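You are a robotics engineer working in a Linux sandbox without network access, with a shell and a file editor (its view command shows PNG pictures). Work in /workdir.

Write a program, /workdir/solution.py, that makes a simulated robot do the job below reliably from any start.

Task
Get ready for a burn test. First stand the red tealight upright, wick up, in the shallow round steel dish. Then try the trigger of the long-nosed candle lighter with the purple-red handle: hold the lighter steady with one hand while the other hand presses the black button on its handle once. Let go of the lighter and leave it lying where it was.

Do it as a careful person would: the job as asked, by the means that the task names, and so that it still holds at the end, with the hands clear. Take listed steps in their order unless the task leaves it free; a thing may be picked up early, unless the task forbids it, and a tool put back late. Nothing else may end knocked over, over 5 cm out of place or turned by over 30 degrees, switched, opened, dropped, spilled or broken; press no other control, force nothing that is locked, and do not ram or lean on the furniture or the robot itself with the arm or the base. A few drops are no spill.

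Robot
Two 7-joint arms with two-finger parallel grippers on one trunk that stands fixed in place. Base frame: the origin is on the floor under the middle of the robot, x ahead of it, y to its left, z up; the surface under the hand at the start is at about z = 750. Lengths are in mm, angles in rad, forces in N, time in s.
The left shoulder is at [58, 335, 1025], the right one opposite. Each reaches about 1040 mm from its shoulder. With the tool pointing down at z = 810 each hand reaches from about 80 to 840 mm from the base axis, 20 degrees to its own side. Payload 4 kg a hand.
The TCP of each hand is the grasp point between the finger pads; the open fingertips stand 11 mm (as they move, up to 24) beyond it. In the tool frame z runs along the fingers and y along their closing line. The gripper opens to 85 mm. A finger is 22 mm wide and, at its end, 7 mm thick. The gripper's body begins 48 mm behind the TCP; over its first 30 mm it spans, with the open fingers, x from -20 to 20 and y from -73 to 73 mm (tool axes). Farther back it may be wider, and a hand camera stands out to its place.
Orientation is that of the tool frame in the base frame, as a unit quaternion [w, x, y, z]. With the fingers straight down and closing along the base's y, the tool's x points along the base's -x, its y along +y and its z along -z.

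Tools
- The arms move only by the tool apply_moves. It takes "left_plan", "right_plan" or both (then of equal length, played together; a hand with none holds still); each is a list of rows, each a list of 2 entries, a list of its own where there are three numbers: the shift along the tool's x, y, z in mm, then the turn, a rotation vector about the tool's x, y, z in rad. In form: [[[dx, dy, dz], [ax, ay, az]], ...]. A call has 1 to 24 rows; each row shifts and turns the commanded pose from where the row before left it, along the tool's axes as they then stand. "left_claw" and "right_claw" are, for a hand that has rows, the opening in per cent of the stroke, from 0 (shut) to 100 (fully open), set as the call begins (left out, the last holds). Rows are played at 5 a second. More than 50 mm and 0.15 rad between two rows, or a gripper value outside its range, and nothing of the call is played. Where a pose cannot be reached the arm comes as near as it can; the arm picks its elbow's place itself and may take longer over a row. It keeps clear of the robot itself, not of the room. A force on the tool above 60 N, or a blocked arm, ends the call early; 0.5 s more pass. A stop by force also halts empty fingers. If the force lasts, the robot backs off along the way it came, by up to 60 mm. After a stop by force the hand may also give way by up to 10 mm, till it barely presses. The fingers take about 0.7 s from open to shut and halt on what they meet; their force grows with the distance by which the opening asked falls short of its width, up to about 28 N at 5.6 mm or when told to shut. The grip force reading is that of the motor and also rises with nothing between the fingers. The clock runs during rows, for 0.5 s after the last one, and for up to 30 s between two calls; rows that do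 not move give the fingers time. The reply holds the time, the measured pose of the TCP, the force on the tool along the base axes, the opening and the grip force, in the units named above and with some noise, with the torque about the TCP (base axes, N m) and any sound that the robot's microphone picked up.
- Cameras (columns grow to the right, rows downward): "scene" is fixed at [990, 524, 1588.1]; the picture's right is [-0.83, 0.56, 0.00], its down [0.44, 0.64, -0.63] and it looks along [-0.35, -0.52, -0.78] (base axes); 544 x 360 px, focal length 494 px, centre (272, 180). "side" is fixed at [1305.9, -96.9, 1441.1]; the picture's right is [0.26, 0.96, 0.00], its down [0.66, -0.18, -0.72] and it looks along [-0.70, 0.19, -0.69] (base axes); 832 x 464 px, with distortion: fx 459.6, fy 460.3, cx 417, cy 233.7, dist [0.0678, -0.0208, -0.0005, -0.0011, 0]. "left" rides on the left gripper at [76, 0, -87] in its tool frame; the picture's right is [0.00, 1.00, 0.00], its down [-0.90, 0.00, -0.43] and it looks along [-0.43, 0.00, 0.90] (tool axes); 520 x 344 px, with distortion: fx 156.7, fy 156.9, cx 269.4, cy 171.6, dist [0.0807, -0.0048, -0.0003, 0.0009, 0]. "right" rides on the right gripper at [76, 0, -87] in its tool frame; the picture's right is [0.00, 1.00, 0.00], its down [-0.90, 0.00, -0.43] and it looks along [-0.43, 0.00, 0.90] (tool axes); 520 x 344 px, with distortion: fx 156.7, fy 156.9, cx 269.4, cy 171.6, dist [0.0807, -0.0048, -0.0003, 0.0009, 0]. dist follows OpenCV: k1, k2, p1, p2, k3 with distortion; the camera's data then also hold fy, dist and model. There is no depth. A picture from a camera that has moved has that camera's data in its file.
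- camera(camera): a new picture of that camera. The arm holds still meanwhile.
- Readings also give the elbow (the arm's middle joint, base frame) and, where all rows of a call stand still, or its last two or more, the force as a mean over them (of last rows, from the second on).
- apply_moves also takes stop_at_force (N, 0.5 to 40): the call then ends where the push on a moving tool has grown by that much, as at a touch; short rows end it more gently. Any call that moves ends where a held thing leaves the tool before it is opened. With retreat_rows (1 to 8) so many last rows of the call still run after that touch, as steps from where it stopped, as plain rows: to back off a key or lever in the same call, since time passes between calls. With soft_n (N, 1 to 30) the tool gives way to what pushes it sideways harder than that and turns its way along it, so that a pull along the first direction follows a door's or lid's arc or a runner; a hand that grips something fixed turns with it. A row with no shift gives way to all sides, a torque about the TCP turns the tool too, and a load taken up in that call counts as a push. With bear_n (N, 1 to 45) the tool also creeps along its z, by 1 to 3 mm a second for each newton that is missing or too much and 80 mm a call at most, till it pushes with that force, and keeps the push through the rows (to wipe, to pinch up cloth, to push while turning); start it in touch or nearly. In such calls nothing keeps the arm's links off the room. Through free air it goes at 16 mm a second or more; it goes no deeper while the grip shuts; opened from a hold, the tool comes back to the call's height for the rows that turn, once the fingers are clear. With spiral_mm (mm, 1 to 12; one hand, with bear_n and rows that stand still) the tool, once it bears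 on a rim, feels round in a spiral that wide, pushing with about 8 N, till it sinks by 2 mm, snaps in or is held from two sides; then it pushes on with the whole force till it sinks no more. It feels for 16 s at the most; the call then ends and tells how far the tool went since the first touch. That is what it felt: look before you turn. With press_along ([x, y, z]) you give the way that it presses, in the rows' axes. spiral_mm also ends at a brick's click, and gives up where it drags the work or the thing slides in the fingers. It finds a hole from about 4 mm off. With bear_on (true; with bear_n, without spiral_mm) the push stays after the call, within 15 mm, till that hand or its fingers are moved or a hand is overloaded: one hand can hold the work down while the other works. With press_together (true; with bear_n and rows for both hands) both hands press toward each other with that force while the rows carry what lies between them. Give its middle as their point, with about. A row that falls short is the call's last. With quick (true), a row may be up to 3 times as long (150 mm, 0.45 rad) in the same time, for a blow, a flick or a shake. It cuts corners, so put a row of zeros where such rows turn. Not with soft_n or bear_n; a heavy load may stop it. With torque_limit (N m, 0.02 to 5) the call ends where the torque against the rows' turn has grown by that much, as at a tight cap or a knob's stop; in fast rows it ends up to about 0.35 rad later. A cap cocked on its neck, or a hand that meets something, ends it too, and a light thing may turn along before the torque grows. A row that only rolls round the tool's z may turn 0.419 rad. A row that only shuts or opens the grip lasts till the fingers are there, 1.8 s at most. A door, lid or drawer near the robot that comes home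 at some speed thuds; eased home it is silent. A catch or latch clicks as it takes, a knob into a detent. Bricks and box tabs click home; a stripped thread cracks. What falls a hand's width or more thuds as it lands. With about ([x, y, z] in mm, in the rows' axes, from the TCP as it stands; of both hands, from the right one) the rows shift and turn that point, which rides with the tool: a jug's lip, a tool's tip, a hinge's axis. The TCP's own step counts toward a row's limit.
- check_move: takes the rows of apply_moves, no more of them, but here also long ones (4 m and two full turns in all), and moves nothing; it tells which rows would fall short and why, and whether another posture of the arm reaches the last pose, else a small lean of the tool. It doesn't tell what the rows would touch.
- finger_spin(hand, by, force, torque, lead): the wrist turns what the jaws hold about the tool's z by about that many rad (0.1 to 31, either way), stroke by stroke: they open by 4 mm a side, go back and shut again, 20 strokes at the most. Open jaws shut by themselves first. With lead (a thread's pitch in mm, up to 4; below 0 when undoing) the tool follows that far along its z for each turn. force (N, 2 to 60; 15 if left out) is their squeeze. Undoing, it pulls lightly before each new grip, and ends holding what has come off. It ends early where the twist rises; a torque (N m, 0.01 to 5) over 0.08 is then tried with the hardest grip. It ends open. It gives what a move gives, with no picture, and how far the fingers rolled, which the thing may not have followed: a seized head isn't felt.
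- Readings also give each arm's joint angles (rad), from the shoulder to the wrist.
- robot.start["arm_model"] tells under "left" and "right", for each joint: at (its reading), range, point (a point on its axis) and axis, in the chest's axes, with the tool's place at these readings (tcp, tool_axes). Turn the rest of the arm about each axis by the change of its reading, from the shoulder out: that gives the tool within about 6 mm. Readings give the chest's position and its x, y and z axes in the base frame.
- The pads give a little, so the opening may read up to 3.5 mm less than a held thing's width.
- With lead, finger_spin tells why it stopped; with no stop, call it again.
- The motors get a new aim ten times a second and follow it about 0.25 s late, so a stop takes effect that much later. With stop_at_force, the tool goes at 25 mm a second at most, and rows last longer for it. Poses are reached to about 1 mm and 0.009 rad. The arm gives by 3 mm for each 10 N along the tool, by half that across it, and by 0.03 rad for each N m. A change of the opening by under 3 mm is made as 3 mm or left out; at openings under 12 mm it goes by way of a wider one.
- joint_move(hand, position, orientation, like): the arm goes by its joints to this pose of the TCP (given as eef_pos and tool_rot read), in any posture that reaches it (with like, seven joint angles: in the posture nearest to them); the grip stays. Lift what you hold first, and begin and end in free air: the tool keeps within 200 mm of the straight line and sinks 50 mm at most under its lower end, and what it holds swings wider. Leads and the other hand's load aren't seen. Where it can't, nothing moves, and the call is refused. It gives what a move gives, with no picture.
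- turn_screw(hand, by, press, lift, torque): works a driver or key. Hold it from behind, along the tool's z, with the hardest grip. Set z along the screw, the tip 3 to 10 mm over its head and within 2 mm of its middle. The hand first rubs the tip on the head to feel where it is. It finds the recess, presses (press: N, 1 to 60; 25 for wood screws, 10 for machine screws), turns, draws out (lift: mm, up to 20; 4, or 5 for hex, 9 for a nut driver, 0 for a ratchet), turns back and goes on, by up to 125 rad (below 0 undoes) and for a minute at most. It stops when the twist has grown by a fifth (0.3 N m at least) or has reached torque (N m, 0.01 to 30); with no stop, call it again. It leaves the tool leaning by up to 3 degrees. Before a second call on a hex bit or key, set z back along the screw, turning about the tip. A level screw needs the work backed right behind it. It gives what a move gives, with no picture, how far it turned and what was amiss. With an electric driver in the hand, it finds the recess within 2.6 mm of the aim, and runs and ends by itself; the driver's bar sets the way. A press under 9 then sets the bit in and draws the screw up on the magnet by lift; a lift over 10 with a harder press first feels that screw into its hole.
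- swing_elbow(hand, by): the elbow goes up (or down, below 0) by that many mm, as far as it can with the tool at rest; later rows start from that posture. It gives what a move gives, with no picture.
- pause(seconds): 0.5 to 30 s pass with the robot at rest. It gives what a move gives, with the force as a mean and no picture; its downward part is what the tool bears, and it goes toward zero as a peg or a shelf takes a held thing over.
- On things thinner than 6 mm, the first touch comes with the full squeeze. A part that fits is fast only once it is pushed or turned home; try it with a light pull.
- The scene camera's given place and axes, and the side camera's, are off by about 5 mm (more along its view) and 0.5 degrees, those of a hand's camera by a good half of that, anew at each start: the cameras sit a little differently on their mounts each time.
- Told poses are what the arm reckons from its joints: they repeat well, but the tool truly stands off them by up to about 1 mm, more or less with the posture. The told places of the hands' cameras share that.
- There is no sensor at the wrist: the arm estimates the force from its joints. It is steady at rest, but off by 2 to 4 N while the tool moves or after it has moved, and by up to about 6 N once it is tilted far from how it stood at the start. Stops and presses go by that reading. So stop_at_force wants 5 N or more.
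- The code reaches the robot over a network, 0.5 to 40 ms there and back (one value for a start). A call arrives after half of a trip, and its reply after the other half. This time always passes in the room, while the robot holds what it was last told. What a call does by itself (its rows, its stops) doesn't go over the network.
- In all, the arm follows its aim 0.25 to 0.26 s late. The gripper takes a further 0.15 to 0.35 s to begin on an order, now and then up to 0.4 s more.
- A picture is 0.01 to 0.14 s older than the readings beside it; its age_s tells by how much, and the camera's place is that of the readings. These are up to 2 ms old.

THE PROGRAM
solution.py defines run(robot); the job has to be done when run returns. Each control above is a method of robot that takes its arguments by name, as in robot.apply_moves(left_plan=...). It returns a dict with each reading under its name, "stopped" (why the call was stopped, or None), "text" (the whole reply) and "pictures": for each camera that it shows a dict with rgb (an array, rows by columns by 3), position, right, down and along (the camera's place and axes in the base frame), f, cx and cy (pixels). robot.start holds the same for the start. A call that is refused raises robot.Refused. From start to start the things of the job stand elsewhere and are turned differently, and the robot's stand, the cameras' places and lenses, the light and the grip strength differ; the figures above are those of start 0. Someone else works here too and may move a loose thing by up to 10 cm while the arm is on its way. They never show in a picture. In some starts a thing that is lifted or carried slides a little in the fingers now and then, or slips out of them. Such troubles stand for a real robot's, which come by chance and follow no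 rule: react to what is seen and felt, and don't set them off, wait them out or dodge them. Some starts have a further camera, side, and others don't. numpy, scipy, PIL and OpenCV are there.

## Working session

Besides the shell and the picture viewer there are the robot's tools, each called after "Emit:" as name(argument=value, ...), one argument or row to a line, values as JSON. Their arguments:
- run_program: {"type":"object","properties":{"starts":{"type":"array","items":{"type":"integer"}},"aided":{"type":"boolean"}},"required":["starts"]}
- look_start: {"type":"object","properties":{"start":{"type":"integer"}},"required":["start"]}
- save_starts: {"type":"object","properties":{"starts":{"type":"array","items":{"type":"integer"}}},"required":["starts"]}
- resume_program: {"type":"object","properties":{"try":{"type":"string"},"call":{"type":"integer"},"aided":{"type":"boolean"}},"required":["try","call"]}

Start 0 reads:
t: 0.0
left_eef_pos: [481.7, 252.2, 1066.9]
left_tool_rot: [0.0, 0.0, 1.0, 0.0]
left_contact_force: [0.0, 0.0, 0.0]
left_moment: [0.0, 0.0, 0.0]
left_opening: 85.3
left_grasp_force: 0.1
left_joint angles: [-0.389, 0.401, -0.855, 1.431, 0.302, 1.443, 2.677]
left_elbow: [205.1, 398.1, 1413.9]
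right_eef_pos: [534.2, -97.8, 964.9]
right_tool_rot: [0.001, 0.0, 1.0, -0.001]
right_contact_force: [0.0, 0.0, 0.0]
right_moment: [0.0, 0.0, 0.0]
right_opening: 85.3
right_grasp_force: 0.1
right_joint angles: [0.138, 0.653, -0.579, 1.307, 0.356, 1.285, 2.419]
right_elbow: [311.0, -302.0, 1361.0]
chest position: [0.1, -0.1, 1024.7]
chest axes: [[1.0, 0.0, 0.0], [0.0, 1.0, 0.0], [0.0, 0.0, 1.0]]
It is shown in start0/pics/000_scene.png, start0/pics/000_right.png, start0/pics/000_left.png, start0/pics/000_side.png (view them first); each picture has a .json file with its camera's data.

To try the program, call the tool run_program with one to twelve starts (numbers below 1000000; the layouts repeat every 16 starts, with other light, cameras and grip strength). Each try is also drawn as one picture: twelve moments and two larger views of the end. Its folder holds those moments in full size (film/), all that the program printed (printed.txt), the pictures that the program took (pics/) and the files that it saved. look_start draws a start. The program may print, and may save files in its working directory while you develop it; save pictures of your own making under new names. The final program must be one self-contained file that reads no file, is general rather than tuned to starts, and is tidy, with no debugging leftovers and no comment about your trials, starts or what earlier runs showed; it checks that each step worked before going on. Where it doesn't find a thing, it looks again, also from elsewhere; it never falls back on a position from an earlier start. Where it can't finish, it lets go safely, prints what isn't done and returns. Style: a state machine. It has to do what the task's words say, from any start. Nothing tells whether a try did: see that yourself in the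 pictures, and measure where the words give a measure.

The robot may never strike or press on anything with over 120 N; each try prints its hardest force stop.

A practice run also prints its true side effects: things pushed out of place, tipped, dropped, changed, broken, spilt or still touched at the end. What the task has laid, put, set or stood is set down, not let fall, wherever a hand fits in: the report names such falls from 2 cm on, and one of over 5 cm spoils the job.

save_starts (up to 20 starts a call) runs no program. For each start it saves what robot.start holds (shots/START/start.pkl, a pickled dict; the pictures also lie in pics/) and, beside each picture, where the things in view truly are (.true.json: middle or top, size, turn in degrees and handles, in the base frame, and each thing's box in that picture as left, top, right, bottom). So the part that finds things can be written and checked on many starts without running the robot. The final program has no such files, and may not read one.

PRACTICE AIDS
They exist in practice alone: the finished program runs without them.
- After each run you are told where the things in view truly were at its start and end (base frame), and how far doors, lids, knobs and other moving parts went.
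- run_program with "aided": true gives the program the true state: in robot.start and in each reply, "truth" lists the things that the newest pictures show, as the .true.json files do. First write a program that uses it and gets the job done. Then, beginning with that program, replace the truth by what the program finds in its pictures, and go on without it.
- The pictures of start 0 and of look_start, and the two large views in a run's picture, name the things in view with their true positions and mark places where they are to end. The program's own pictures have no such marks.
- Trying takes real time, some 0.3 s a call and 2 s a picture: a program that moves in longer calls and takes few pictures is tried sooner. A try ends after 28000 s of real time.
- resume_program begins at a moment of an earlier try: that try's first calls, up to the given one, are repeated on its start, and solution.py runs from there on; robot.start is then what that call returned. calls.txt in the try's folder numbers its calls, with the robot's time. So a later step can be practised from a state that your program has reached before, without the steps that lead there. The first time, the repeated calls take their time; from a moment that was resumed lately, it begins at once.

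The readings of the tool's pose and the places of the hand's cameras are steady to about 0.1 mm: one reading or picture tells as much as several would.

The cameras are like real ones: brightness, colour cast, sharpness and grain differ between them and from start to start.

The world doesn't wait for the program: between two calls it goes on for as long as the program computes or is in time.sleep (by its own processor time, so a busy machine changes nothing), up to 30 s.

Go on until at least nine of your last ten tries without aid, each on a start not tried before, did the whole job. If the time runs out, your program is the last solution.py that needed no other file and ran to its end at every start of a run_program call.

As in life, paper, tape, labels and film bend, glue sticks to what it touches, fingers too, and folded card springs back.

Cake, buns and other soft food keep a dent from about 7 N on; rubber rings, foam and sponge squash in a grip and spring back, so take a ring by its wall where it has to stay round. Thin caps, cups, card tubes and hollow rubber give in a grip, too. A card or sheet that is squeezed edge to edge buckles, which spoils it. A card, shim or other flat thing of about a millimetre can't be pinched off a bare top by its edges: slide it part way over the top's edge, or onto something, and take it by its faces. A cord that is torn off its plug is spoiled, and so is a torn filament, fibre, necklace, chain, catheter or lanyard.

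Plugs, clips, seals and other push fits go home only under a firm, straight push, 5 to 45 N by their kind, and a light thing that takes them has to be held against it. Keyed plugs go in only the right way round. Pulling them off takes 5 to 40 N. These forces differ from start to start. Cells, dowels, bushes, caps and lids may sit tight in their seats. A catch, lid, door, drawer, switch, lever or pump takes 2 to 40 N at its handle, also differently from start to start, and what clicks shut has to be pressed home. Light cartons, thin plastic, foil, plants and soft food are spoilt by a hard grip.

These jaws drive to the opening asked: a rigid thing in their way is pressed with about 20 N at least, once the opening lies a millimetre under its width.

```bash
cd /workdir; ls -laR . | head -60; cat start0/pics/*.json; nproc; python3 -c "import cv2, scipy, numpy; print(cv2.__version__, scipy.__version__, numpy.__version__)"; pip list 2>/dev/null | head -50
```

```text
.:
total 16
drwxr-xr-x  4 agent agent 4096 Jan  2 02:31 .
drwxr-xr-x 22 root  root  4096 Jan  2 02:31 ..
drwxr-xr-x  2 agent agent 4096 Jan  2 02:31 pics
drwxr-xr-x  3 agent agent 4096 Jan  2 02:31 start0

./pics:
total 8
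drwxr-xr-x 2 agent agent 4096 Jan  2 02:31 .
drwxr-xr-x 4 agent agent 4096 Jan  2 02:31 ..

./start0:
total 12
drwxr-xr-x 3 agent agent 4096 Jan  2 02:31 .
drwxr-xr-x 4 agent agent 4096 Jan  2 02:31 ..
drwxr-xr-x 2 agent agent 4096 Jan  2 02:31 pics

./start0/pics:
total 1184
drwxr-xr-x 2 agent agent   4096 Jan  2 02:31 .
drwxr-xr-x 3 agent agent   4096 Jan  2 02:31 ..
-rw-r--r-- 1 agent agent    270 Jan  1  1970 000_left.json
-rw-r--r-- 1 agent agent 224401 Jan  1  1970 000_left.png
-rw-r--r-- 1 agent agent    272 Jan  1  1970 000_right.json
-rw-r--r-- 1 agent agent 248527 Jan  1  1970 000_right.png
-rw-r--r-- 1 agent agent    196 Jan  1  1970 000_scene.json
-rw-r--r-- 1 agent agent 281470 Jan  1  1970 000_scene.png
-rw-r--r-- 1 agent agent    275 Jan  1  1970 000_side.json
-rw-r--r-- 1 agent agent 426135 Jan  1  1970 000_side.png
{"position": [404.2, 251.3, 1153.0], "right": [-0.0, 1.0, 0.0002], "down": [0.9022, -0.0001, 0.4312], "along": [0.4312, 0.0002, -0.9022], "f": 156.7, "cx": 269.4, "cy": 171.6, "fy": 156.9, "dist": [0.0807, -0.0048, -0.0003, 0.0009, 0], "model": "radial", "age_s": 0.095}{"position": [459.6, -97.6, 1051.5], "right": [0.0009, 1.0, -0.0013], "down": [0.9019, -0.0003, 0.432], "along": [0.432, -0.0016, -0.9019], "f": 156.7, "cx": 269.4, "cy": 171.6, "fy": 156.9, "dist": [0.0807, -0.0048, -0.0003, 0.0009, 0], "model": "radial", "age_s": 0.087}{"position": [990.0, 524.0, 1588.1], "right": [-0.8281, 0.5606, 0.0], "down": [0.4351, 0.6427, -0.6305], "along": [-0.3535, -0.5222, -0.7762], "f": 494.5, "cx": 272.0, "cy": 180.0, "age_s": 0.105}{"position": [1305.9, -96.9, 1441.1], "right": [0.263, 0.9648, 0.0], "down": [0.6649, -0.1813, -0.7246], "along": [-0.6991, 0.1906, -0.6892], "f": 459.6, "cx": 417.0, "cy": 233.7, "fy": 460.3, "dist": [0.0678, -0.0208,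 -0.0005, -0.0011, 0], "model": "radial", "age_s": 0.104}2
4.12.0 1.16.1 2.3.5
```

View /workdir/start0/pics/000_scene.png

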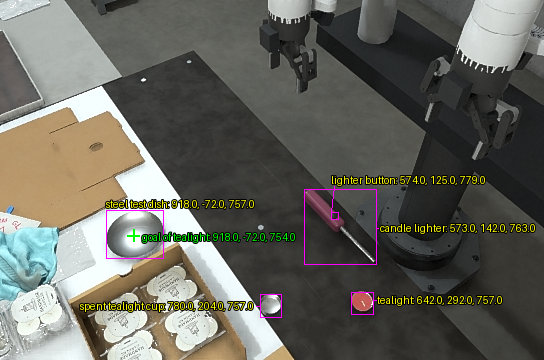

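View /workdir/start0/pics/000_right.png

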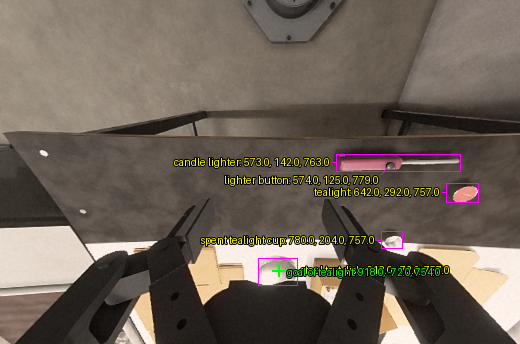

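View /workdir/start0/pics/000_left.png

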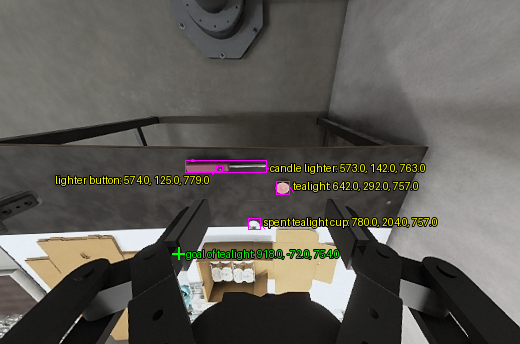

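View /workdir/start0/pics/000_side.png

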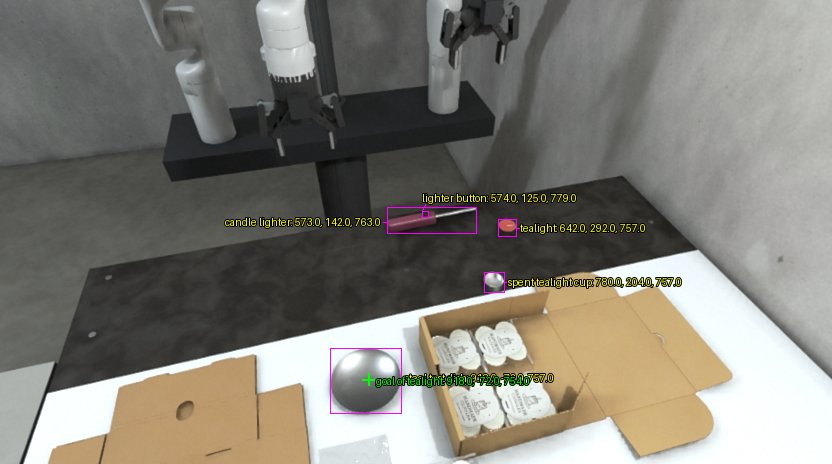

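Emit:
save_starts(
  starts=[0,1,2,3,4,5,6,7,8,9,10,11,12,13,14,15,16,17,18,19],
)

```text
shots/0: start.pkl, pics/000_scene.true.json, pics/000_right.true.json, pics/000_left.true.json, pics/000_side.true.json
shots/1: start.pkl, pics/000_scene.true.json, pics/000_right.true.json, pics/000_left.true.json, pics/000_side.true.json
shots/2: start.pkl, pics/000_scene.true.json, pics/000_right.true.json, pics/000_left.true.json, pics/000_side.true.json
shots/3: start.pkl, pics/000_scene.true.json, pics/000_right.true.json, pics/000_left.true.json, pics/000_side.true.json
shots/4: start.pkl, pics/000_scene.true.json, pics/000_right.true.json, pics/000_left.true.json, pics/000_side.true.json
shots/5: start.pkl, pics/000_scene.true.json, pics/000_right.true.json, pics/000_left.true.json, pics/000_side.true.json
shots/6: start.pkl, pics/000_scene.true.json, pics/000_right.true.json, pics/000_left.true.json, pics/000_side.true.json
shots/7: start.pkl, pics/000_scene.true.json, pics/000_right.true.json, pics/000_left.true.json, pics/000_side.true.json
shots/8: start.pkl, pics/000_scene.true.json, pics/000_right.true.json, pics/000_left.true.json, pics/000_side.true.json
shots/9: start.pkl, pics/000_scene.true.json, pics/000_right.true.json, pics/000_left.true.json, pics/000_side.true.json
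shots/10: start.pkl, pics/000_scene.true.json, pics/000_right.true.json, pics/000_left.true.json, pics/000_side.true.json
shots/11: start.pkl, pics/000_scene.true.json, pics/000_right.true.json, pics/000_left.true.json, pics/000_side.true.json
shots/12: start.pkl, pics/000_scene.true.json, pics/000_right.true.json, pics/000_left.true.json, pics/000_side.true.json
shots/13: start.pkl, pics/000_scene.true.json, pics/000_right.true.json, pics/000_left.true.json, pics/000_side.true.json
shots/14: start.pkl, pics/000_scene.true.json, pics/000_right.true.json, pics/000_left.true.json, pics/000_side.true.json
shots/15: start.pkl, pics/000_scene.true.json, pics/000_right.true.json, pics/000_left.true.json, pics/000_side.true.json
shots/16: start.pkl, pics/000_scene.true.json, pics/000_right.true.json, pics/000_left.true.json, pics/000_side.true.json
shots/17: start.pkl, pics/000_scene.true.json, pics/000_right.true.json, pics/000_left.true.json, pics/000_side.true.json
shots/18: start.pkl, pics/000_scene.true.json, pics/000_right.true.json, pics/000_left.true.json, pics/000_side.true.json
shots/19: start.pkl, pics/000_scene.true.json, pics/000_right.true.json, pics/000_left.true.json, pics/000_side.true.json
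```

```bash
cd /workdir; ls -R shots/0 shots/1; cat shots/0/pics/000_scene.true.json; echo; python3 -c "
import pickle
s=pickle.load(open('shots/0/start.pkl','rb'))
for k,v in s.items():
    if k=='pictures':
        for c,p in v.items():
            print(c,{a:(b.shape if a=='rgb' else b) for a,b in p.items()})
    else: print(k,repr(v))
"
```

```text
shots/0:
pics
start.pkl

shots/0/pics:
000_left.json
000_left.png
000_left.true.json
000_right.json
000_right.png
000_right.true.json
000_scene.json
000_scene.png
000_scene.true.json
000_side.json
000_side.png
000_side.true.json

shots/1:
pics
start.pkl

shots/1/pics:
000_left.json
000_left.png
000_left.true.json
000_right.json
000_right.png
000_right.true.json
000_scene.json
000_scene.png
000_scene.true.json
000_side.json
000_side.png
000_side.true.json
{"time_s": 0.0, "things": [{"name": "tealight", "centre": [642.0, 292.0, 757.0], "size": [38.0, 38.0, 15.0], "yaw": 74.0, "tilt": 0, "foot_top_z": [750.0, 765.0], "box": [351, 292, 373, 314]}, {"name": "burn dish", "top": [918.0, -72.0, 754.0], "size": [71.0, 71.0], "yaw": -161.0}, {"name": "candle lighter", "centre": [573.0, 142.0, 763.0], "size": [205.0, 24.0, 26.0], "yaw": 92.0, "tilt": 0, "foot_top_z": [750.0, 776.0], "box": [304, 189, 376, 264]}, {"name": "lighter button", "centre": [574.0, 125.0, 779.0], "handles": [[574.0, 125.0, 782.0]], "moves": "slides", "axis": [0.0, 0.0, -1.0], "now": -0.0, "shut_open": [0.0, 3.0], "box": [331, 212, 338, 219]}, {"name": "spent tealight cup", "centre": [780.0, 204.0, 757.0], "size": [38.0, 38.0, 15.0], "yaw": -90.0, "tilt": 0, "foot_top_z": [750.0, 765.0], "box": [260, 294, 281, 317]}, {"name": "steel test dish", "centre": [918.0, -72.0, 757.0], "size": [112.0, 109.0, 14.0], "yaw": -161.0, "tilt": 0, "foot_top_z": [750.0, 764.0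], "box": [106, 210, 163, 258]}]}
stopped None
text 't: 0.0\nleft_eef_pos: [481.7, 252.2, 1066.9]\nleft_tool_rot: [0.0, 0.0, 1.0, 0.0]\nleft_contact_force: [0.0, 0.0, 0.0]\nleft_moment: [0.0, 0.0, 0.0]\nleft_opening: 85.3\nleft_grasp_force: 0.1\nleft_joint angles: [-0.389, 0.401, -0.855, 1.431, 0.302, 1.443, 2.677]\nleft_elbow: [205.1, 398.1, 1413.9]\nright_eef_pos: [534.2, -97.8, 964.9]\nright_tool_rot: [0.001, 0.0, 1.0, -0.001]\nright_contact_force: [0.0, 0.0, 0.0]\nright_moment: [0.0, 0.0, 0.0]\nright_opening: 85.3\nright_grasp_force: 0.1\nright_joint angles: [0.138, 0.653, -0.579, 1.307, 0.356, 1.285, 2.419]\nright_elbow: [311.0, -302.0, 1361.0]\nchest position: [0.1, -0.1, 1024.7]\nchest axes: [[1.0, 0.0, 0.0], [0.0, 1.0, 0.0], [0.0, 0.0, 1.0]]'
t 0.0
left_eef_pos [481.7, 252.2, 1066.9]
left_tool_rot [0.0, 0.0, 1.0, 0.0]
left_contact_force [0.0, 0.0, 0.0]
left_moment [0.0, 0.0, 0.0]
left_opening 85.3
left_grasp_force 0.1
left_joint angles [-0.389, 0.401, -0.855, 1.431, 0.302, 1.443, 2.677]
left_elbow [205.1, 398.1, 1413.9]
right_eef_pos [534.2, -97.8, 964.9]
right_tool_rot [0.001, 0.0, 1.0, -0.001]
right_contact_force [0.0, 0.0, 0.0]
right_moment [0.0, 0.0, 0.0]
right_opening 85.3
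right_grasp_force 0.1
right_joint angles [0.138, 0.653, -0.579, 1.307, 0.356, 1.285, 2.419]
right_elbow [311.0, -302.0, 1361.0]
chest position [0.1, -0.1, 1024.7]
chest axes [[1.0, 0.0, 0.0], [0.0, 1.0, 0.0], [0.0, 0.0, 1.0]]
scene {'position': array([ 990. ,  524. , 1588.1]), 'right': array([-0.8281,  0.5606,  0.    ]), 'down': array([ 0.4351,  0.6427, -0.6305]), 'along': array([-0.3535, -0.5222, -0.7762]), 'f': 494.5, 'cx': 272.0, 'cy': 180.0, 'age_s': 0.105, 'rgb': (360, 544, 3)}
right {'position': array([ 459.6,  -97.6, 1051.5]), 'right': array([ 9.0e-04,  1.0e+00, -1.3e-03]), 'down': array([ 9.019e-01, -3.000e-04,  4.320e-01]), 'along': array([ 0.432 , -0.0016, -0.9019]), 'f': 156.7, 'cx': 269.4, 'cy': 171.6, 'fy': 156.9, 'dist': array([ 0.0807, -0.0048, -0.0003,  0.0009,  0.    ]), 'model': 'radial', 'age_s': 0.087, 'rgb': (344, 520, 3)}
left {'position': array([ 404.2,  251.3, 1153. ]), 'right': array([-0.e+00,  1.e+00,  2.e-04]), 'down': array([ 9.022e-01, -1.000e-04,  4.312e-01]), 'along': array([ 4.312e-01,  2.000e-04, -9.022e-01]), 'f': 156.7, 'cx': 269.4, 'cy': 171.6, 'fy': 156.9, 'dist': array([ 0.0807, -0.0048, -0.0003,  0.0009,  0.    ]), 'model': 'radial', 'age_s': 0.095, 'rgb': (344, 520, 3)}
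side {'position': array([1305.9,  -96.9, 1441.1]), 'right': array([0.263 , 0.9648, 0.    ]), 'down': array([ 0.6649, -0.1813, -0.7246]), 'along': array([-0.6991,  0.1906, -0.6892]), 'f': 459.6, 'cx': 417.0, 'cy': 233.7, 'fy': 460.3, 'dist': array([ 0.0678, -0.0208, -0.0005, -0.0011,  0.    ]), 'model': 'radial', 'age_s': 0.104, 'rgb': (464, 832, 3)}
arm_model {'left': {'at': [-0.38886, 0.40143, -0.85469, 1.43082, 0.30142, 1.44426, 2.67768], 'range': [[-3.05433, 3.05433], [-2.19911, 2.19911], [-3.05433, 3.05433], [0.03491, 2.53073], [-3.05433, 3.05433], [-2.04204, 2.04204], [-3.05433, 3.05433]], 'point': [[60.0, 330.0, -128.4], [58.0, 335.0, 0.0], [131.6, 372.0, 193.7], [205.1, 397.7, 389.2], [387.6, 299.6, 364.9], [481.5, 252.5, 351.6], [481.5, 252.3, 184.2]], 'axis': [[0.0, 0.0, -1.0], [-0.3792, 0.9253, 0.0], [0.3615, 0.1481, 0.9205], [0.3936, 0.8708, -0.2947], [0.8874, -0.4436, -0.1255], [0.4471, 0.8945, -0.0001], [0.0006, -0.0005, -1.0]], 'slides': [False, False, False, False, False, False, False], 'tcp': [481.6, 252.2, 42.1], 'tool_axes': [[-1.0, -0.0003, -0.0006], [-0.0003, 1.0, -0.0005], [0.0006, -0.0005, -1.0]]}, 'right': {'at': [0.13823, 0.65223, -0.57875, 1.30655, 0.35587, 1.28439, 2.41903], 'range': [[-3.05433, 3.05433], [-2.19911, 2.19911], [-3.05433, 3.05433], [0.03491, 2.53073], [-3.05433, 3.05433], [-2.04204, 2.04204], [-3.05433, 3.05433]], 'point': [[60.0, -330.0, -128.4], [60.7, -335.3, 0.0], [188.1, -324.0, 167.2], [311.1, -301.5, 336.5], [457.7, -164.6, 279.7], [533.9, -97.4, 249.7], [534.0, -97.6, 82.2]], 'axis': [[0.0, 0.0, 1.0], [-0.1378, 0.9905, 0.0], [-0.6011, -0.0836, -0.7948], [-0.546, 0.7692, 0.332], [-0.7203, -0.6333, 0.2829], [-0.6608, 0.7505, -0.0023], [-0.0012, 0.002, 1.0]], 'slides': [False, False, False, False, False, False, False], 'tcp':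 [534.2, -97.9, -59.8], 'tool_axes': [[-1.0, 0.0006, -0.0012], [0.0006, 1.0, -0.002], [0.0012, -0.002, -1.0]]}}
```

```bash
cd /workdir; cat > summ.py <<'E'
import pickle, json, glob, os, sys
import numpy as np
from PIL import Image
sts=[int(a) for a in sys.argv[1:]] or range(20)
for i in sts:
    s=pickle.load(open(f'shots/{i}/start.pkl','rb'))
    th={}
    for f in glob.glob(f'shots/{i}/pics/*.true.json'):
        for t in json.load(open(f))['things']:
            th.setdefault(t['name'],t).setdefault('cams',[]).append(os.path.basename(f)[4:-10])
    print('==',i,list(s['pictures']),s['left_eef_pos'],s['right_eef_pos'],s['chest position'], s['pictures']['scene']['position'])
    for n,t in th.items():
        print('   ',n,t.get('centre',t.get('top')),t.get('size'),t.get('yaw'),t.get('tilt'),t.get('foot_top_z'),t.get('handles',''),t['cams'])
E
python3 summ.py
```

```text
== 0 ['scene', 'right', 'left', 'side'] [481.7, 252.2, 1066.9] [534.2, -97.8, 964.9] [0.1, -0.1, 1024.7] [ 990.   524.  1588.1]
    tealight [642.0, 292.0, 757.0] [38.0, 38.0, 15.0] 74.0 0 [750.0, 765.0]  ['side', 'scene', 'right', 'left']
    burn dish [918.0, -72.0, 754.0] [71.0, 71.0] -161.0 None None  ['side', 'scene', 'right', 'left']
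    candle lighter [573.0, 142.0, 763.0] [205.0, 24.0, 26.0] 92.0 0 [750.0, 776.0]  ['side', 'scene', 'right', 'left']
    lighter button [574.0, 125.0, 779.0] None None None None [[574.0, 125.0, 782.0]] ['side', 'scene', 'right', 'left']
    spent tealight cup [780.0, 204.0, 757.0] [38.0, 38.0, 15.0] -90.0 0 [750.0, 765.0]  ['side', 'scene', 'right', 'left']
    steel test dish [918.0, -72.0, 757.0] [112.0, 109.0, 14.0] -161.0 0 [750.0, 764.0]  ['side', 'scene', 'right', 'left']
== 1 ['scene', 'right', 'left', 'side'] [528.5, 125.8, 978.4] [459.4, -290.8, 1067.8] [-0.1, 0.0, 1024.7] [1066.1 -478.9 1512.8]
    tealight [907.0, 73.0, 757.0] [38.0, 38.0, 15.0] 83.0 0 [750.0, 765.0]  ['side', 'scene', 'right', 'left']
    burn dish [895.0, -170.0, 754.0] [71.0, 71.0] -171.0 None None  ['side', 'scene', 'right', 'left']
    candle lighter [689.0, -290.0, 763.0] [205.0, 24.0, 26.0] 104.0 0 [750.0, 776.0]  ['side', 'scene', 'right', 'left']
    lighter button [693.0, -306.0, 779.0] None None None None [[693.0, -306.0, 782.0]] ['side', 'scene', 'right', 'left']
    spent tealight cup [812.0, 30.0, 757.0] [38.0, 38.0, 15.0] -90.0 0 [750.0, 765.0]  ['side', 'scene', 'right', 'left']
== 2 ['scene', 'right', 'left', 'side'] [539.3, 320.2, 975.3] [436.5, -144.1, 1047.6] [-0.0, -0.1, 1024.8] [1077.1  274.2 1482.5]
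    tealight [647.0, 206.0, 757.0] [38.0, 38.0, 15.0] 167.0 0 [750.0, 765.0]  ['side', 'scene', 'right', 'left']
    burn dish [689.0, -185.0, 754.0] [71.0, 71.0] 90.0 None None  ['side', 'scene', 'right', 'left']
    candle lighter [615.0, 71.0, 763.0] [205.0, 24.0, 26.0] 7.0 0 [750.0, 776.0]  ['side', 'scene', 'right', 'left']
    lighter button [598.0, 69.0, 779.0] None None None None [[598.0, 69.0, 782.0]] ['side', 'scene', 'right', 'left']
    open box left side flap [837.0, 296.0, 755.0] None None None None [[802.0, 279.0, 759.0]] ['side', 'scene', 'right', 'left']
    steel test dish [689.0, -185.0, 757.0] [112.0, 109.0, 14.0] 90.0 0 [750.0, 764.0]  ['side', 'scene', 'right', 'left']
    spent tealight cup [780.0, 90.0, 757.0] [38.0, 38.0, 15.0] -90.0 0 [750.0, 765.0]  ['side', 'scene', 'right', 'left']
    open box left corner flap [868.0, 181.0, 786.0] None None None None [[869.0, 215.0, 801.0]] ['side', 'scene', 'right', 'left']
== 3 ['scene', 'right', 'left', 'side'] [462.9, 284.8, 1021.2] [447.0, -109.1, 1045.9] [0.1, 0.1, 1024.8] [1286.9 -640.3 1745.9]
    tealight [683.0, 66.0, 757.0] [38.0, 38.0, 15.0] 134.0 0 [750.0, 765.0]  ['side', 'scene', 'right', 'left']
    burn dish [981.0, -138.0, 754.0] [71.0, 71.0] 55.0 None None  ['side', 'scene', 'right', 'left']
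    candle lighter [737.0, 151.0, 763.0] [205.0, 24.0, 26.0] -19.0 0 [750.0, 776.0]  ['side', 'scene', 'right', 'left']
    lighter button [721.0, 157.0, 779.0] None None None None [[721.0, 157.0, 782.0]] ['side', 'scene', 'right', 'left']
== 4 ['scene', 'right', 'left', 'side'] [330.2, 550.2, 995.0] [545.0, -310.5, 998.8] [0.1, -0.1, 1024.7] [1066.8 -362.  1702. ]
    tealight [863.0, 156.0, 757.0] [38.0, 38.0, 15.0] 138.0 0 [750.0, 765.0]  ['side', 'scene', 'right', 'left']
    burn dish [967.0, -97.0, 754.0] [71.0, 71.0] 161.0 None None  ['side', 'scene', 'right', 'left']
    candle lighter [660.0, -164.0, 763.0] [205.0, 24.0, 26.0] -157.0 0 [750.0, 776.0]  ['side', 'scene', 'right', 'left']
    lighter button [675.0, -158.0, 779.0] None None None None [[675.0, -158.0, 782.0]] ['side', 'scene', 'right', 'left']
    second blank locking flap [903.0, -341.0, 753.0] None None None None [[870.0, -341.0, 753.0]] ['side', 'scene', 'right', 'left']
    bottom blank locking flap [901.0, -345.0, 751.0] None None None None [[868.0, -346.0, 751.0]] ['side', 'scene', 'right', 'left']
    third blank locking flap [905.0, -345.0, 755.0] None None None None [[872.0, -346.0, 755.0]] ['side', 'scene', 'right', 'left']
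    top blank locking flap [907.0, -343.0, 757.0] None None None None [[874.0, -343.0, 757.0]] ['side', 'scene', 'right', 'left']
== 5 ['scene', 'right', 'left', 'side'] [494.7, 224.2, 1031.6] [483.9, -247.1, 1065.5] [0.1, -0.0, 1024.8] [ 977.  -356.5 1515.1]
    tealight [716.0, 107.0, 757.0] [38.0, 38.0, 15.0] 105.0 0 [750.0, 765.0]  ['side', 'scene', 'right', 'left']
    burn dish [751.0, -197.0, 754.0] [71.0, 71.0] -12.0 None None  ['side', 'scene', 'right', 'left']
    candle lighter [719.0, -28.0, 763.0] [205.0, 24.0, 26.0] -34.0 0 [750.0, 776.0]  ['side', 'scene', 'right', 'left']
    lighter button [705.0, -19.0, 779.0] None None None None [[705.0, -19.0, 782.0]] ['side', 'scene', 'right', 'left']
    steel test dish [751.0, -197.0, 757.0] [112.0, 109.0, 14.0] -12.0 0 [750.0, 764.0]  ['side', 'scene', 'right', 'left']
    spent tealight cup [797.0, 80.0, 757.0] [38.0, 38.0, 15.0] -90.0 0 [750.0, 765.0]  ['side', 'scene', 'right', 'left']
== 6 ['scene', 'right', 'left', 'side'] [532.4, 330.3, 1009.9] [453.9, -72.9, 1072.3] [0.1, -0.0, 1024.8] [1277.   370.9 1446.5]
    tealight [804.0, 248.0, 757.0] [38.0, 38.0, 15.0] 134.0 0 [750.0, 765.0]  ['side', 'scene', 'right', 'left']
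    burn dish [931.0, -59.0, 754.0] [71.0, 71.0] -88.0 None None  ['side', 'scene', 'right', 'left']
    candle lighter [715.0, 222.0, 763.0] [205.0, 24.0, 26.0] 81.0 0 [750.0, 776.0]  ['side', 'scene', 'right', 'left']
    lighter button [712.0, 206.0, 779.0] None None None None [[712.0, 206.0, 782.0]] ['side', 'scene', 'right', 'left']
    spent tealight cup [880.0, 231.0, 757.0] [38.0, 38.0, 15.0] -90.0 0 [750.0, 765.0]  ['side', 'scene', 'right', 'left']
== 7 ['scene', 'right', 'left', 'side'] [315.2, 566.3, 1067.8] [545.7, -309.0, 966.4] [-0.1, -0.2, 1024.8] [1261.9  422.1 1521.6]
    tealight [769.0, 314.0, 757.0] [38.0, 38.0, 15.0] 23.0 0 [750.0, 765.0]  ['side', 'scene', 'right', 'left']
    burn dish [766.0, 82.0, 754.0] [71.0, 71.0] -170.0 None None  ['side', 'scene', 'right', 'left']
    candle lighter [693.0, -198.0, 763.0] [205.0, 24.0, 26.0] 55.0 0 [750.0, 776.0]  ['side', 'scene', 'right', 'left']
    lighter button [683.0, -212.0, 779.0] None None None None [[683.0, -212.0, 782.0]] ['side', 'scene', 'right', 'left']
    bottom blank locking flap [901.0, -295.0, 751.0] None None None None [[868.0, -296.0, 751.0]] ['side', 'scene', 'right', 'left']
    second blank locking flap [903.0, -291.0, 753.0] None None None None [[870.0, -291.0, 753.0]] ['side', 'scene', 'right', 'left']
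    third blank locking flap [905.0, -295.0, 755.0] None None None None [[872.0, -296.0, 755.0]] ['side', 'scene', 'right', 'left']
    top blank locking flap [907.0, -293.0, 757.0] None None None None [[874.0, -293.0, 757.0]] ['side', 'scene', 'right', 'left']
    top blank rim fold [943.0, -293.0, 757.0] None None None None [[940.0, -243.0, 757.0]] ['side', 'scene', 'right', 'left']
== 8 ['scene', 'right', 'left', 'side'] [514.6, 174.7, 995.3] [488.6, -238.1, 1049.4] [0.0, -0.1, 1024.8] [ 982.6 -359.2 1538.3]
    tealight [610.0, 149.0, 757.0] [38.0, 38.0, 15.0] -33.0 0 [750.0, 765.0]  ['side', 'scene', 'right', 'left']
    burn dish [635.0, 29.0, 754.0] [71.0, 71.0] 167.0 None None  ['side', 'scene', 'right', 'left']
    candle lighter [800.0, -125.0, 763.0] [205.0, 24.0, 26.0] -153.0 0 [750.0, 776.0]  ['side', 'scene', 'right', 'left']
    lighter button [814.0, -117.0, 779.0] None None None None [[814.0, -117.0, 782.0]] ['side', 'scene', 'right', 'left']
    steel test dish [635.0, 29.0, 757.0] [112.0, 109.0, 14.0] 167.0 0 [750.0, 764.0]  ['side', 'scene', 'right', 'left']
    spent tealight cup [830.0, 144.0, 757.0] [38.0, 38.0, 15.0] -90.0 0 [750.0, 765.0]  ['side', 'scene', 'right', 'left']
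== 9 ['scene', 'right', 'left', 'side'] [533.6, 330.5, 974.9] [423.9, -177.8, 1062.4] [0.2, 0.1, 1024.6] [1144.2 -301.  1551.2]
    tealight [865.0, 247.0, 757.0] [38.0, 38.0, 15.0] -47.0 0 [750.0, 765.0]  ['side', 'scene', 'right', 'left']
    burn dish [794.0, -270.0, 754.0] [71.0, 71.0] 32.0 None None  ['side', 'scene', 'right', 'left']
    candle lighter [723.0, 96.0, 763.0] [205.0, 24.0, 26.0] -66.0 0 [750.0, 776.0]  ['side', 'scene', 'right', 'left']
    lighter button [716.0, 111.0, 779.0] None None None None [[716.0, 111.0, 782.0]] ['side', 'scene', 'right', 'left']
== 10 ['scene', 'right', 'left', 'side'] [442.0, 316.9, 1064.1] [529.2, -124.6, 966.9] [0.2, 0.0, 1024.7] [1161.2  -55.1 1486. ]
    tealight [666.0, 241.0, 757.0] [38.0, 38.0, 15.0] 99.0 0 [750.0, 765.0]  ['side', 'scene', 'right', 'left']
    burn dish [804.0, -79.0, 754.0] [71.0, 71.0] 171.0 None None  ['side', 'scene', 'right', 'left']
    candle lighter [663.0, 81.0, 763.0] [205.0, 24.0, 26.0] -41.0 0 [750.0, 776.0]  ['side', 'scene', 'right', 'left']
    lighter button [651.0, 92.0, 779.0] None None None None [[651.0, 92.0, 782.0]] ['side', 'scene', 'right', 'left']
    steel test dish [804.0, -79.0, 757.0] [112.0, 109.0, 14.0] 171.0 0 [750.0, 764.0]  ['side', 'scene', 'right', 'left']
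    spent tealight cup [830.0, 83.0, 757.0] [38.0, 38.0, 15.0] -90.0 0 [750.0, 765.0]  ['side', 'scene', 'right', 'left']
== 11 ['scene', 'right', 'left', 'side'] [528.7, 286.4, 984.3] [528.4, -126.3, 1016.3] [0.1, -0.1, 1025.0] [1113.6 -348.5 1445.1]
    tealight [812.0, 187.0, 757.0] [38.0, 38.0, 15.0] 0.0 0 [750.0, 765.0]  ['side', 'scene', 'right', 'left']
    burn dish [867.0, -84.0, 754.0] [71.0, 71.0] 162.0 None None  ['side', 'scene', 'right', 'left']
    candle lighter [601.0, 139.0, 763.0] [205.0, 24.0, 26.0] -98.0 0 [750.0, 776.0]  ['side', 'scene', 'right', 'left']
    lighter button [603.0, 156.0, 779.0] None None None None [[603.0, 156.0, 782.0]] ['side', 'scene', 'right', 'left']
    spent tealight cup [780.0, 119.0, 757.0] [38.0, 38.0, 15.0] -90.0 0 [750.0, 765.0]  ['side', 'scene', 'right', 'left']
    open box left side flap [837.0, 346.0, 755.0] None None None None [[802.0, 329.0, 759.0]] ['side', 'scene', 'right', 'left']
    open box left corner flap [868.0, 231.0, 786.0] None None None None [[869.0, 265.0, 801.0]] ['side', 'scene', 'right', 'left']
    steel test dish [867.0, -84.0, 757.0] [112.0, 109.0, 14.0] 162.0 0 [750.0, 764.0]  ['side', 'scene', 'right', 'left']
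== 12 ['scene', 'right', 'left', 'side'] [564.3, 317.1, 968.2] [450.9, -87.2, 1064.4] [-0.0, -0.0, 1024.7] [1031.9 -365.6 1433.2]
    tealight [561.0, 101.0, 757.0] [38.0, 38.0, 15.0] 47.0 0 [750.0, 765.0]  ['side', 'scene', 'right', 'left']
    burn dish [773.0, -107.0, 754.0] [71.0, 71.0] 105.0 None None  ['side', 'scene', 'right', 'left']
    candle lighter [689.0, 209.0, 763.0] [205.0, 24.0, 26.0] 110.0 0 [750.0, 776.0]  ['side', 'scene', 'right', 'left']
    lighter button [694.0, 193.0, 779.0] None None None None [[694.0, 193.0, 782.0]] ['side', 'scene', 'right', 'left']
    spent tealight cup [780.0, 178.0, 757.0] [38.0, 38.0, 15.0] -90.0 0 [750.0, 765.0]  ['side', 'scene', 'right', 'left']
    open box left side flap [837.0, 396.0, 755.0] None None None None [[802.0, 379.0, 759.0]] ['side', 'scene', 'right', 'left']
    open box left corner flap [868.0, 281.0, 786.0] None None None None [[869.0, 315.0, 801.0]] ['side', 'scene', 'right', 'left']
    candle pack [916.0, 210.0, 760.0] [80.0, 75.0, 17.0] 0.0 0 [752.0, 769.0]  ['side', 'side', 'scene', 'scene', 'right', 'right', 'left', 'left']
    steel test dish [773.0, -107.0, 757.0] [112.0, 109.0, 14.0] 105.0 0 [750.0, 764.0]  ['side', 'scene', 'right', 'left']
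== 13 ['scene', 'right', 'left', 'side'] [466.3, 278.5, 1064.0] [527.9, -129.5, 996.5] [-0.0, 0.3, 1024.7] [1215.2 -202.7 1445.3]
    tealight [873.0, 190.0, 757.0] [38.0, 38.0, 15.0] 175.0 0 [750.0, 765.0]  ['side', 'scene', 'right', 'left']
    burn dish [882.0, -61.0, 754.0] [71.0, 71.0] -131.0 None None  ['side', 'scene', 'right', 'left']
    candle lighter [652.0, 182.0, 763.0] [205.0, 24.0, 26.0] 167.0 0 [750.0, 776.0]  ['side', 'scene', 'right', 'left']
    lighter button [668.0, 178.0, 779.0] None None None None [[668.0, 178.0, 782.0]] ['side', 'scene', 'right', 'left']
    steel test dish [882.0, -61.0, 757.0] [112.0, 109.0, 14.0] -131.0 0 [750.0, 764.0]  ['side', 'scene', 'right', 'left']
    spent tealight cup [830.0, 94.0, 757.0] [38.0, 38.0, 15.0] -90.0 0 [750.0, 765.0]  ['side', 'scene', 'right', 'left']
== 14 ['scene', 'right', 'left', 'side'] [493.7, 225.5, 978.0] [498.4, -216.5, 971.7] [-0.1, -0.1, 1024.8] [1009.3 -447.  1454.2]
    tealight [824.0, 26.0, 757.0] [38.0, 38.0, 15.0] 155.0 0 [750.0, 765.0]  ['side', 'scene', 'right', 'left']
    burn dish [712.0, -251.0, 754.0] [71.0, 71.0] -178.0 None None  ['side', 'scene', 'right', 'left']
    candle lighter [575.0, 189.0, 763.0] [205.0, 24.0, 26.0] 75.0 0 [750.0, 776.0]  ['side', 'scene', 'right', 'left']
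    lighter button [571.0, 173.0, 779.0] None None None None [[571.0, 173.0, 782.0]] ['side', 'scene', 'right', 'left']
    steel test dish [712.0, -251.0, 757.0] [112.0, 109.0, 14.0] -178.0 0 [750.0, 764.0]  ['side', 'scene', 'right', 'left']
    spent tealight cup [748.0, 30.0, 757.0] [38.0, 38.0, 15.0] -90.0 0 [750.0, 765.0]  ['side', 'scene', 'right', 'left']
    open box left corner flap [868.0, 231.0, 786.0] None None None None [[869.0, 265.0, 801.0]] ['side', 'scene', 'right', 'left']
    open box left side flap [837.0, 347.0, 755.0] None None None None [[802.0, 330.0, 759.0]] ['side', 'scene', 'right', 'left']
    second blank locking flap [853.0, -341.0, 753.0] None None None None [[820.0, -341.0, 753.0]] ['side', 'scene', 'right', 'left']
    bottom blank locking flap [851.0, -345.0, 751.0] None None None None [[818.0, -345.0, 751.0]] ['side', 'scene', 'right', 'left']
    third blank locking flap [855.0, -345.0, 755.0] None None None None [[822.0, -345.0, 755.0]] ['side', 'scene', 'right', 'left']
    top blank locking flap [857.0, -343.0, 757.0] None None None None [[824.0, -343.0, 757.0]] ['side', 'scene', 'right', 'left']
== 15 ['scene', 'right', 'left', 'side'] [342.6, 534.4, 1031.8] [542.4, -314.2, 992.5] [-0.2, -0.0, 1024.9] [1278.1   53.7 1655.3]
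    tealight [668.0, 77.0, 757.0] [38.0, 38.0, 15.0] -29.0 0 [750.0, 765.0]  ['side', 'scene', 'right', 'left']
    burn dish [892.0, -54.0, 754.0] [71.0, 71.0] -74.0 None None  ['side', 'scene', 'right', 'left']
    candle lighter [708.0, -203.0, 763.0] [205.0, 24.0, 26.0] 11.0 0 [750.0, 776.0]  ['side', 'scene', 'right', 'left']
    lighter button [691.0, -206.0, 779.0] None None None None [[691.0, -206.0, 782.0]] ['side', 'scene', 'right', 'left']
    second blank locking flap [903.0, -341.0, 753.0] None None None None [[870.0, -341.0, 753.0]] ['side', 'scene', 'right', 'left']
    bottom blank locking flap [901.0, -345.0, 751.0] None None None None [[868.0, -346.0, 751.0]] ['side', 'scene', 'right', 'left']
    third blank locking flap [905.0, -345.0, 755.0] None None None None [[872.0, -346.0, 755.0]] ['side', 'scene', 'right', 'left']
    top blank locking flap [907.0, -343.0, 757.0] None None None None [[874.0, -343.0, 757.0]] ['side', 'scene', 'right', 'left']
== 16 ['scene', 'right', 'left', 'side'] [429.9, 333.0, 1056.3] [442.9, -123.7, 1059.6] [-0.1, -0.1, 1025.0] [1300.9 -341.1 1843. ]
    tealight [642.0, 292.0, 757.0] [38.0, 38.0, 15.0] 74.0 0 [750.0, 765.0]  ['side', 'scene', 'right', 'left']
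    burn dish [918.0, -72.0, 754.0] [71.0, 71.0] -161.0 None None  ['side', 'scene', 'right', 'left']
    candle lighter [573.0, 141.0, 763.0] [205.0, 24.0, 26.0] 92.0 0 [750.0, 776.0]  ['side', 'scene', 'right', 'left']
    lighter button [574.0, 125.0, 779.0] None None None None [[574.0, 125.0, 782.0]] ['side', 'scene', 'right', 'left']
== 17 ['scene', 'right', 'left', 'side'] [469.4, 570.2, 1072.7] [463.4, -284.0, 1030.8] [0.0, 0.0, 1024.8] [1070.2 -684.1 1426.8]
    tealight [907.0, 73.0, 757.0] [38.0, 38.0, 15.0] 83.0 0 [750.0, 765.0]  ['side', 'scene', 'right', 'left']
    burn dish [895.0, -170.0, 754.0] [71.0, 71.0] -171.0 None None  ['side', 'scene', 'right', 'left']
    candle lighter [689.0, -290.0, 763.0] [205.0, 24.0, 26.0] 104.0 0 [750.0, 776.0]  ['side', 'scene', 'right', 'left']
    lighter button [693.0, -306.0, 779.0] None None None None [[693.0, -306.0, 782.0]] ['side', 'scene', 'right', 'left']
== 18 ['scene', 'right', 'left', 'side'] [473.8, 265.8, 1038.5] [504.4, -201.9, 1021.3] [-0.0, -0.2, 1025.0] [1074.7 -398.3 1322.7]
    tealight [647.0, 206.0, 757.0] [38.0, 38.0, 15.0] 167.0 0 [750.0, 765.0]  ['side', 'scene', 'right', 'left']
    burn dish [689.0, -185.0, 754.0] [71.0, 71.0] 90.0 None None  ['side', 'scene', 'right', 'left']
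    candle lighter [615.0, 71.0, 763.0] [205.0, 24.0, 26.0] 7.0 0 [750.0, 776.0]  ['side', 'scene', 'right', 'left']
    lighter button [598.0, 69.0, 779.0] None None None None [[598.0, 69.0, 782.0]] ['side', 'scene', 'right', 'left']
    steel test dish [689.0, -185.0, 757.0] [112.0, 109.0, 14.0] 90.0 0 [750.0, 764.0]  ['side', 'scene', 'right', 'left']
== 19 ['scene', 'right', 'left', 'side'] [555.4, 291.7, 986.0] [496.9, -220.7, 1036.2] [-0.0, -0.3, 1024.9] [ 866.7 -683.7 1358.5]
    tealight [683.0, 66.0, 757.0] [38.0, 38.0, 15.0] 134.0 0 [750.0, 765.0]  ['side', 'scene', 'right', 'left']
    burn dish [981.0, -138.0, 754.0] [71.0, 71.0] 55.0 None None  ['side', 'scene', 'right', 'left']
    candle lighter [737.0, 151.0, 763.0] [205.0, 24.0, 26.0] -19.0 0 [750.0, 776.0]  ['side', 'scene', 'right', 'left']
    lighter button [721.0, 157.0, 779.0] None None None None [[721.0, 157.0, 782.0]] ['side', 'scene', 'right', 'left']
    spent tealight cup [880.0, 157.0, 757.0] [38.0, 38.0, 15.0] -90.0 0 [750.0, 765.0]  ['side', 'scene', 'right', 'left']
    open box left side flap [937.0, 296.0, 755.0] None None None None [[902.0, 279.0, 759.0]] ['side', 'scene', 'right', 'left']
```

```bash
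cd /workdir; mkdir -p v; cat > mont.py <<'E'
import pickle, sys
import numpy as np, cv2
from PIL import Image
cam=sys.argv[1]; out=sys.argv[2]; sts=[int(a) for a in sys.argv[3:]]
ims=[]
for i in sts:
    s=pickle.load(open(f'shots/{i}/start.pkl','rb'))
    if cam in s['pictures']:
        im=s['pictures'][cam]['rgb'].copy()
        cv2.putText(im,str(i),(5,20),0,0.7,(255,255,0),2)
        ims.append(im)
H=max(i.shape[0] for i in ims);W=max(i.shape[1] for i in ims)
nc=3 if W<600 else 2
nr=(len(ims)+nc-1)//nc
M=np.zeros((nr*H,nc*W,3),np.uint8)
for k,im in enumerate(ims):
    M[k//nc*H:k//nc*H+im.shape[0],k%nc*W:k%nc*W+im.shape[1]]=im
Image.fromarray(M).save(out)
E
python3 mont.py scene v/m1.png 0 1 2 3 4 5 6 7 8;python3 mont.py scene v/m2.png 9 10 11 12 13 14 15 16 17
```

```text
(no output)
```

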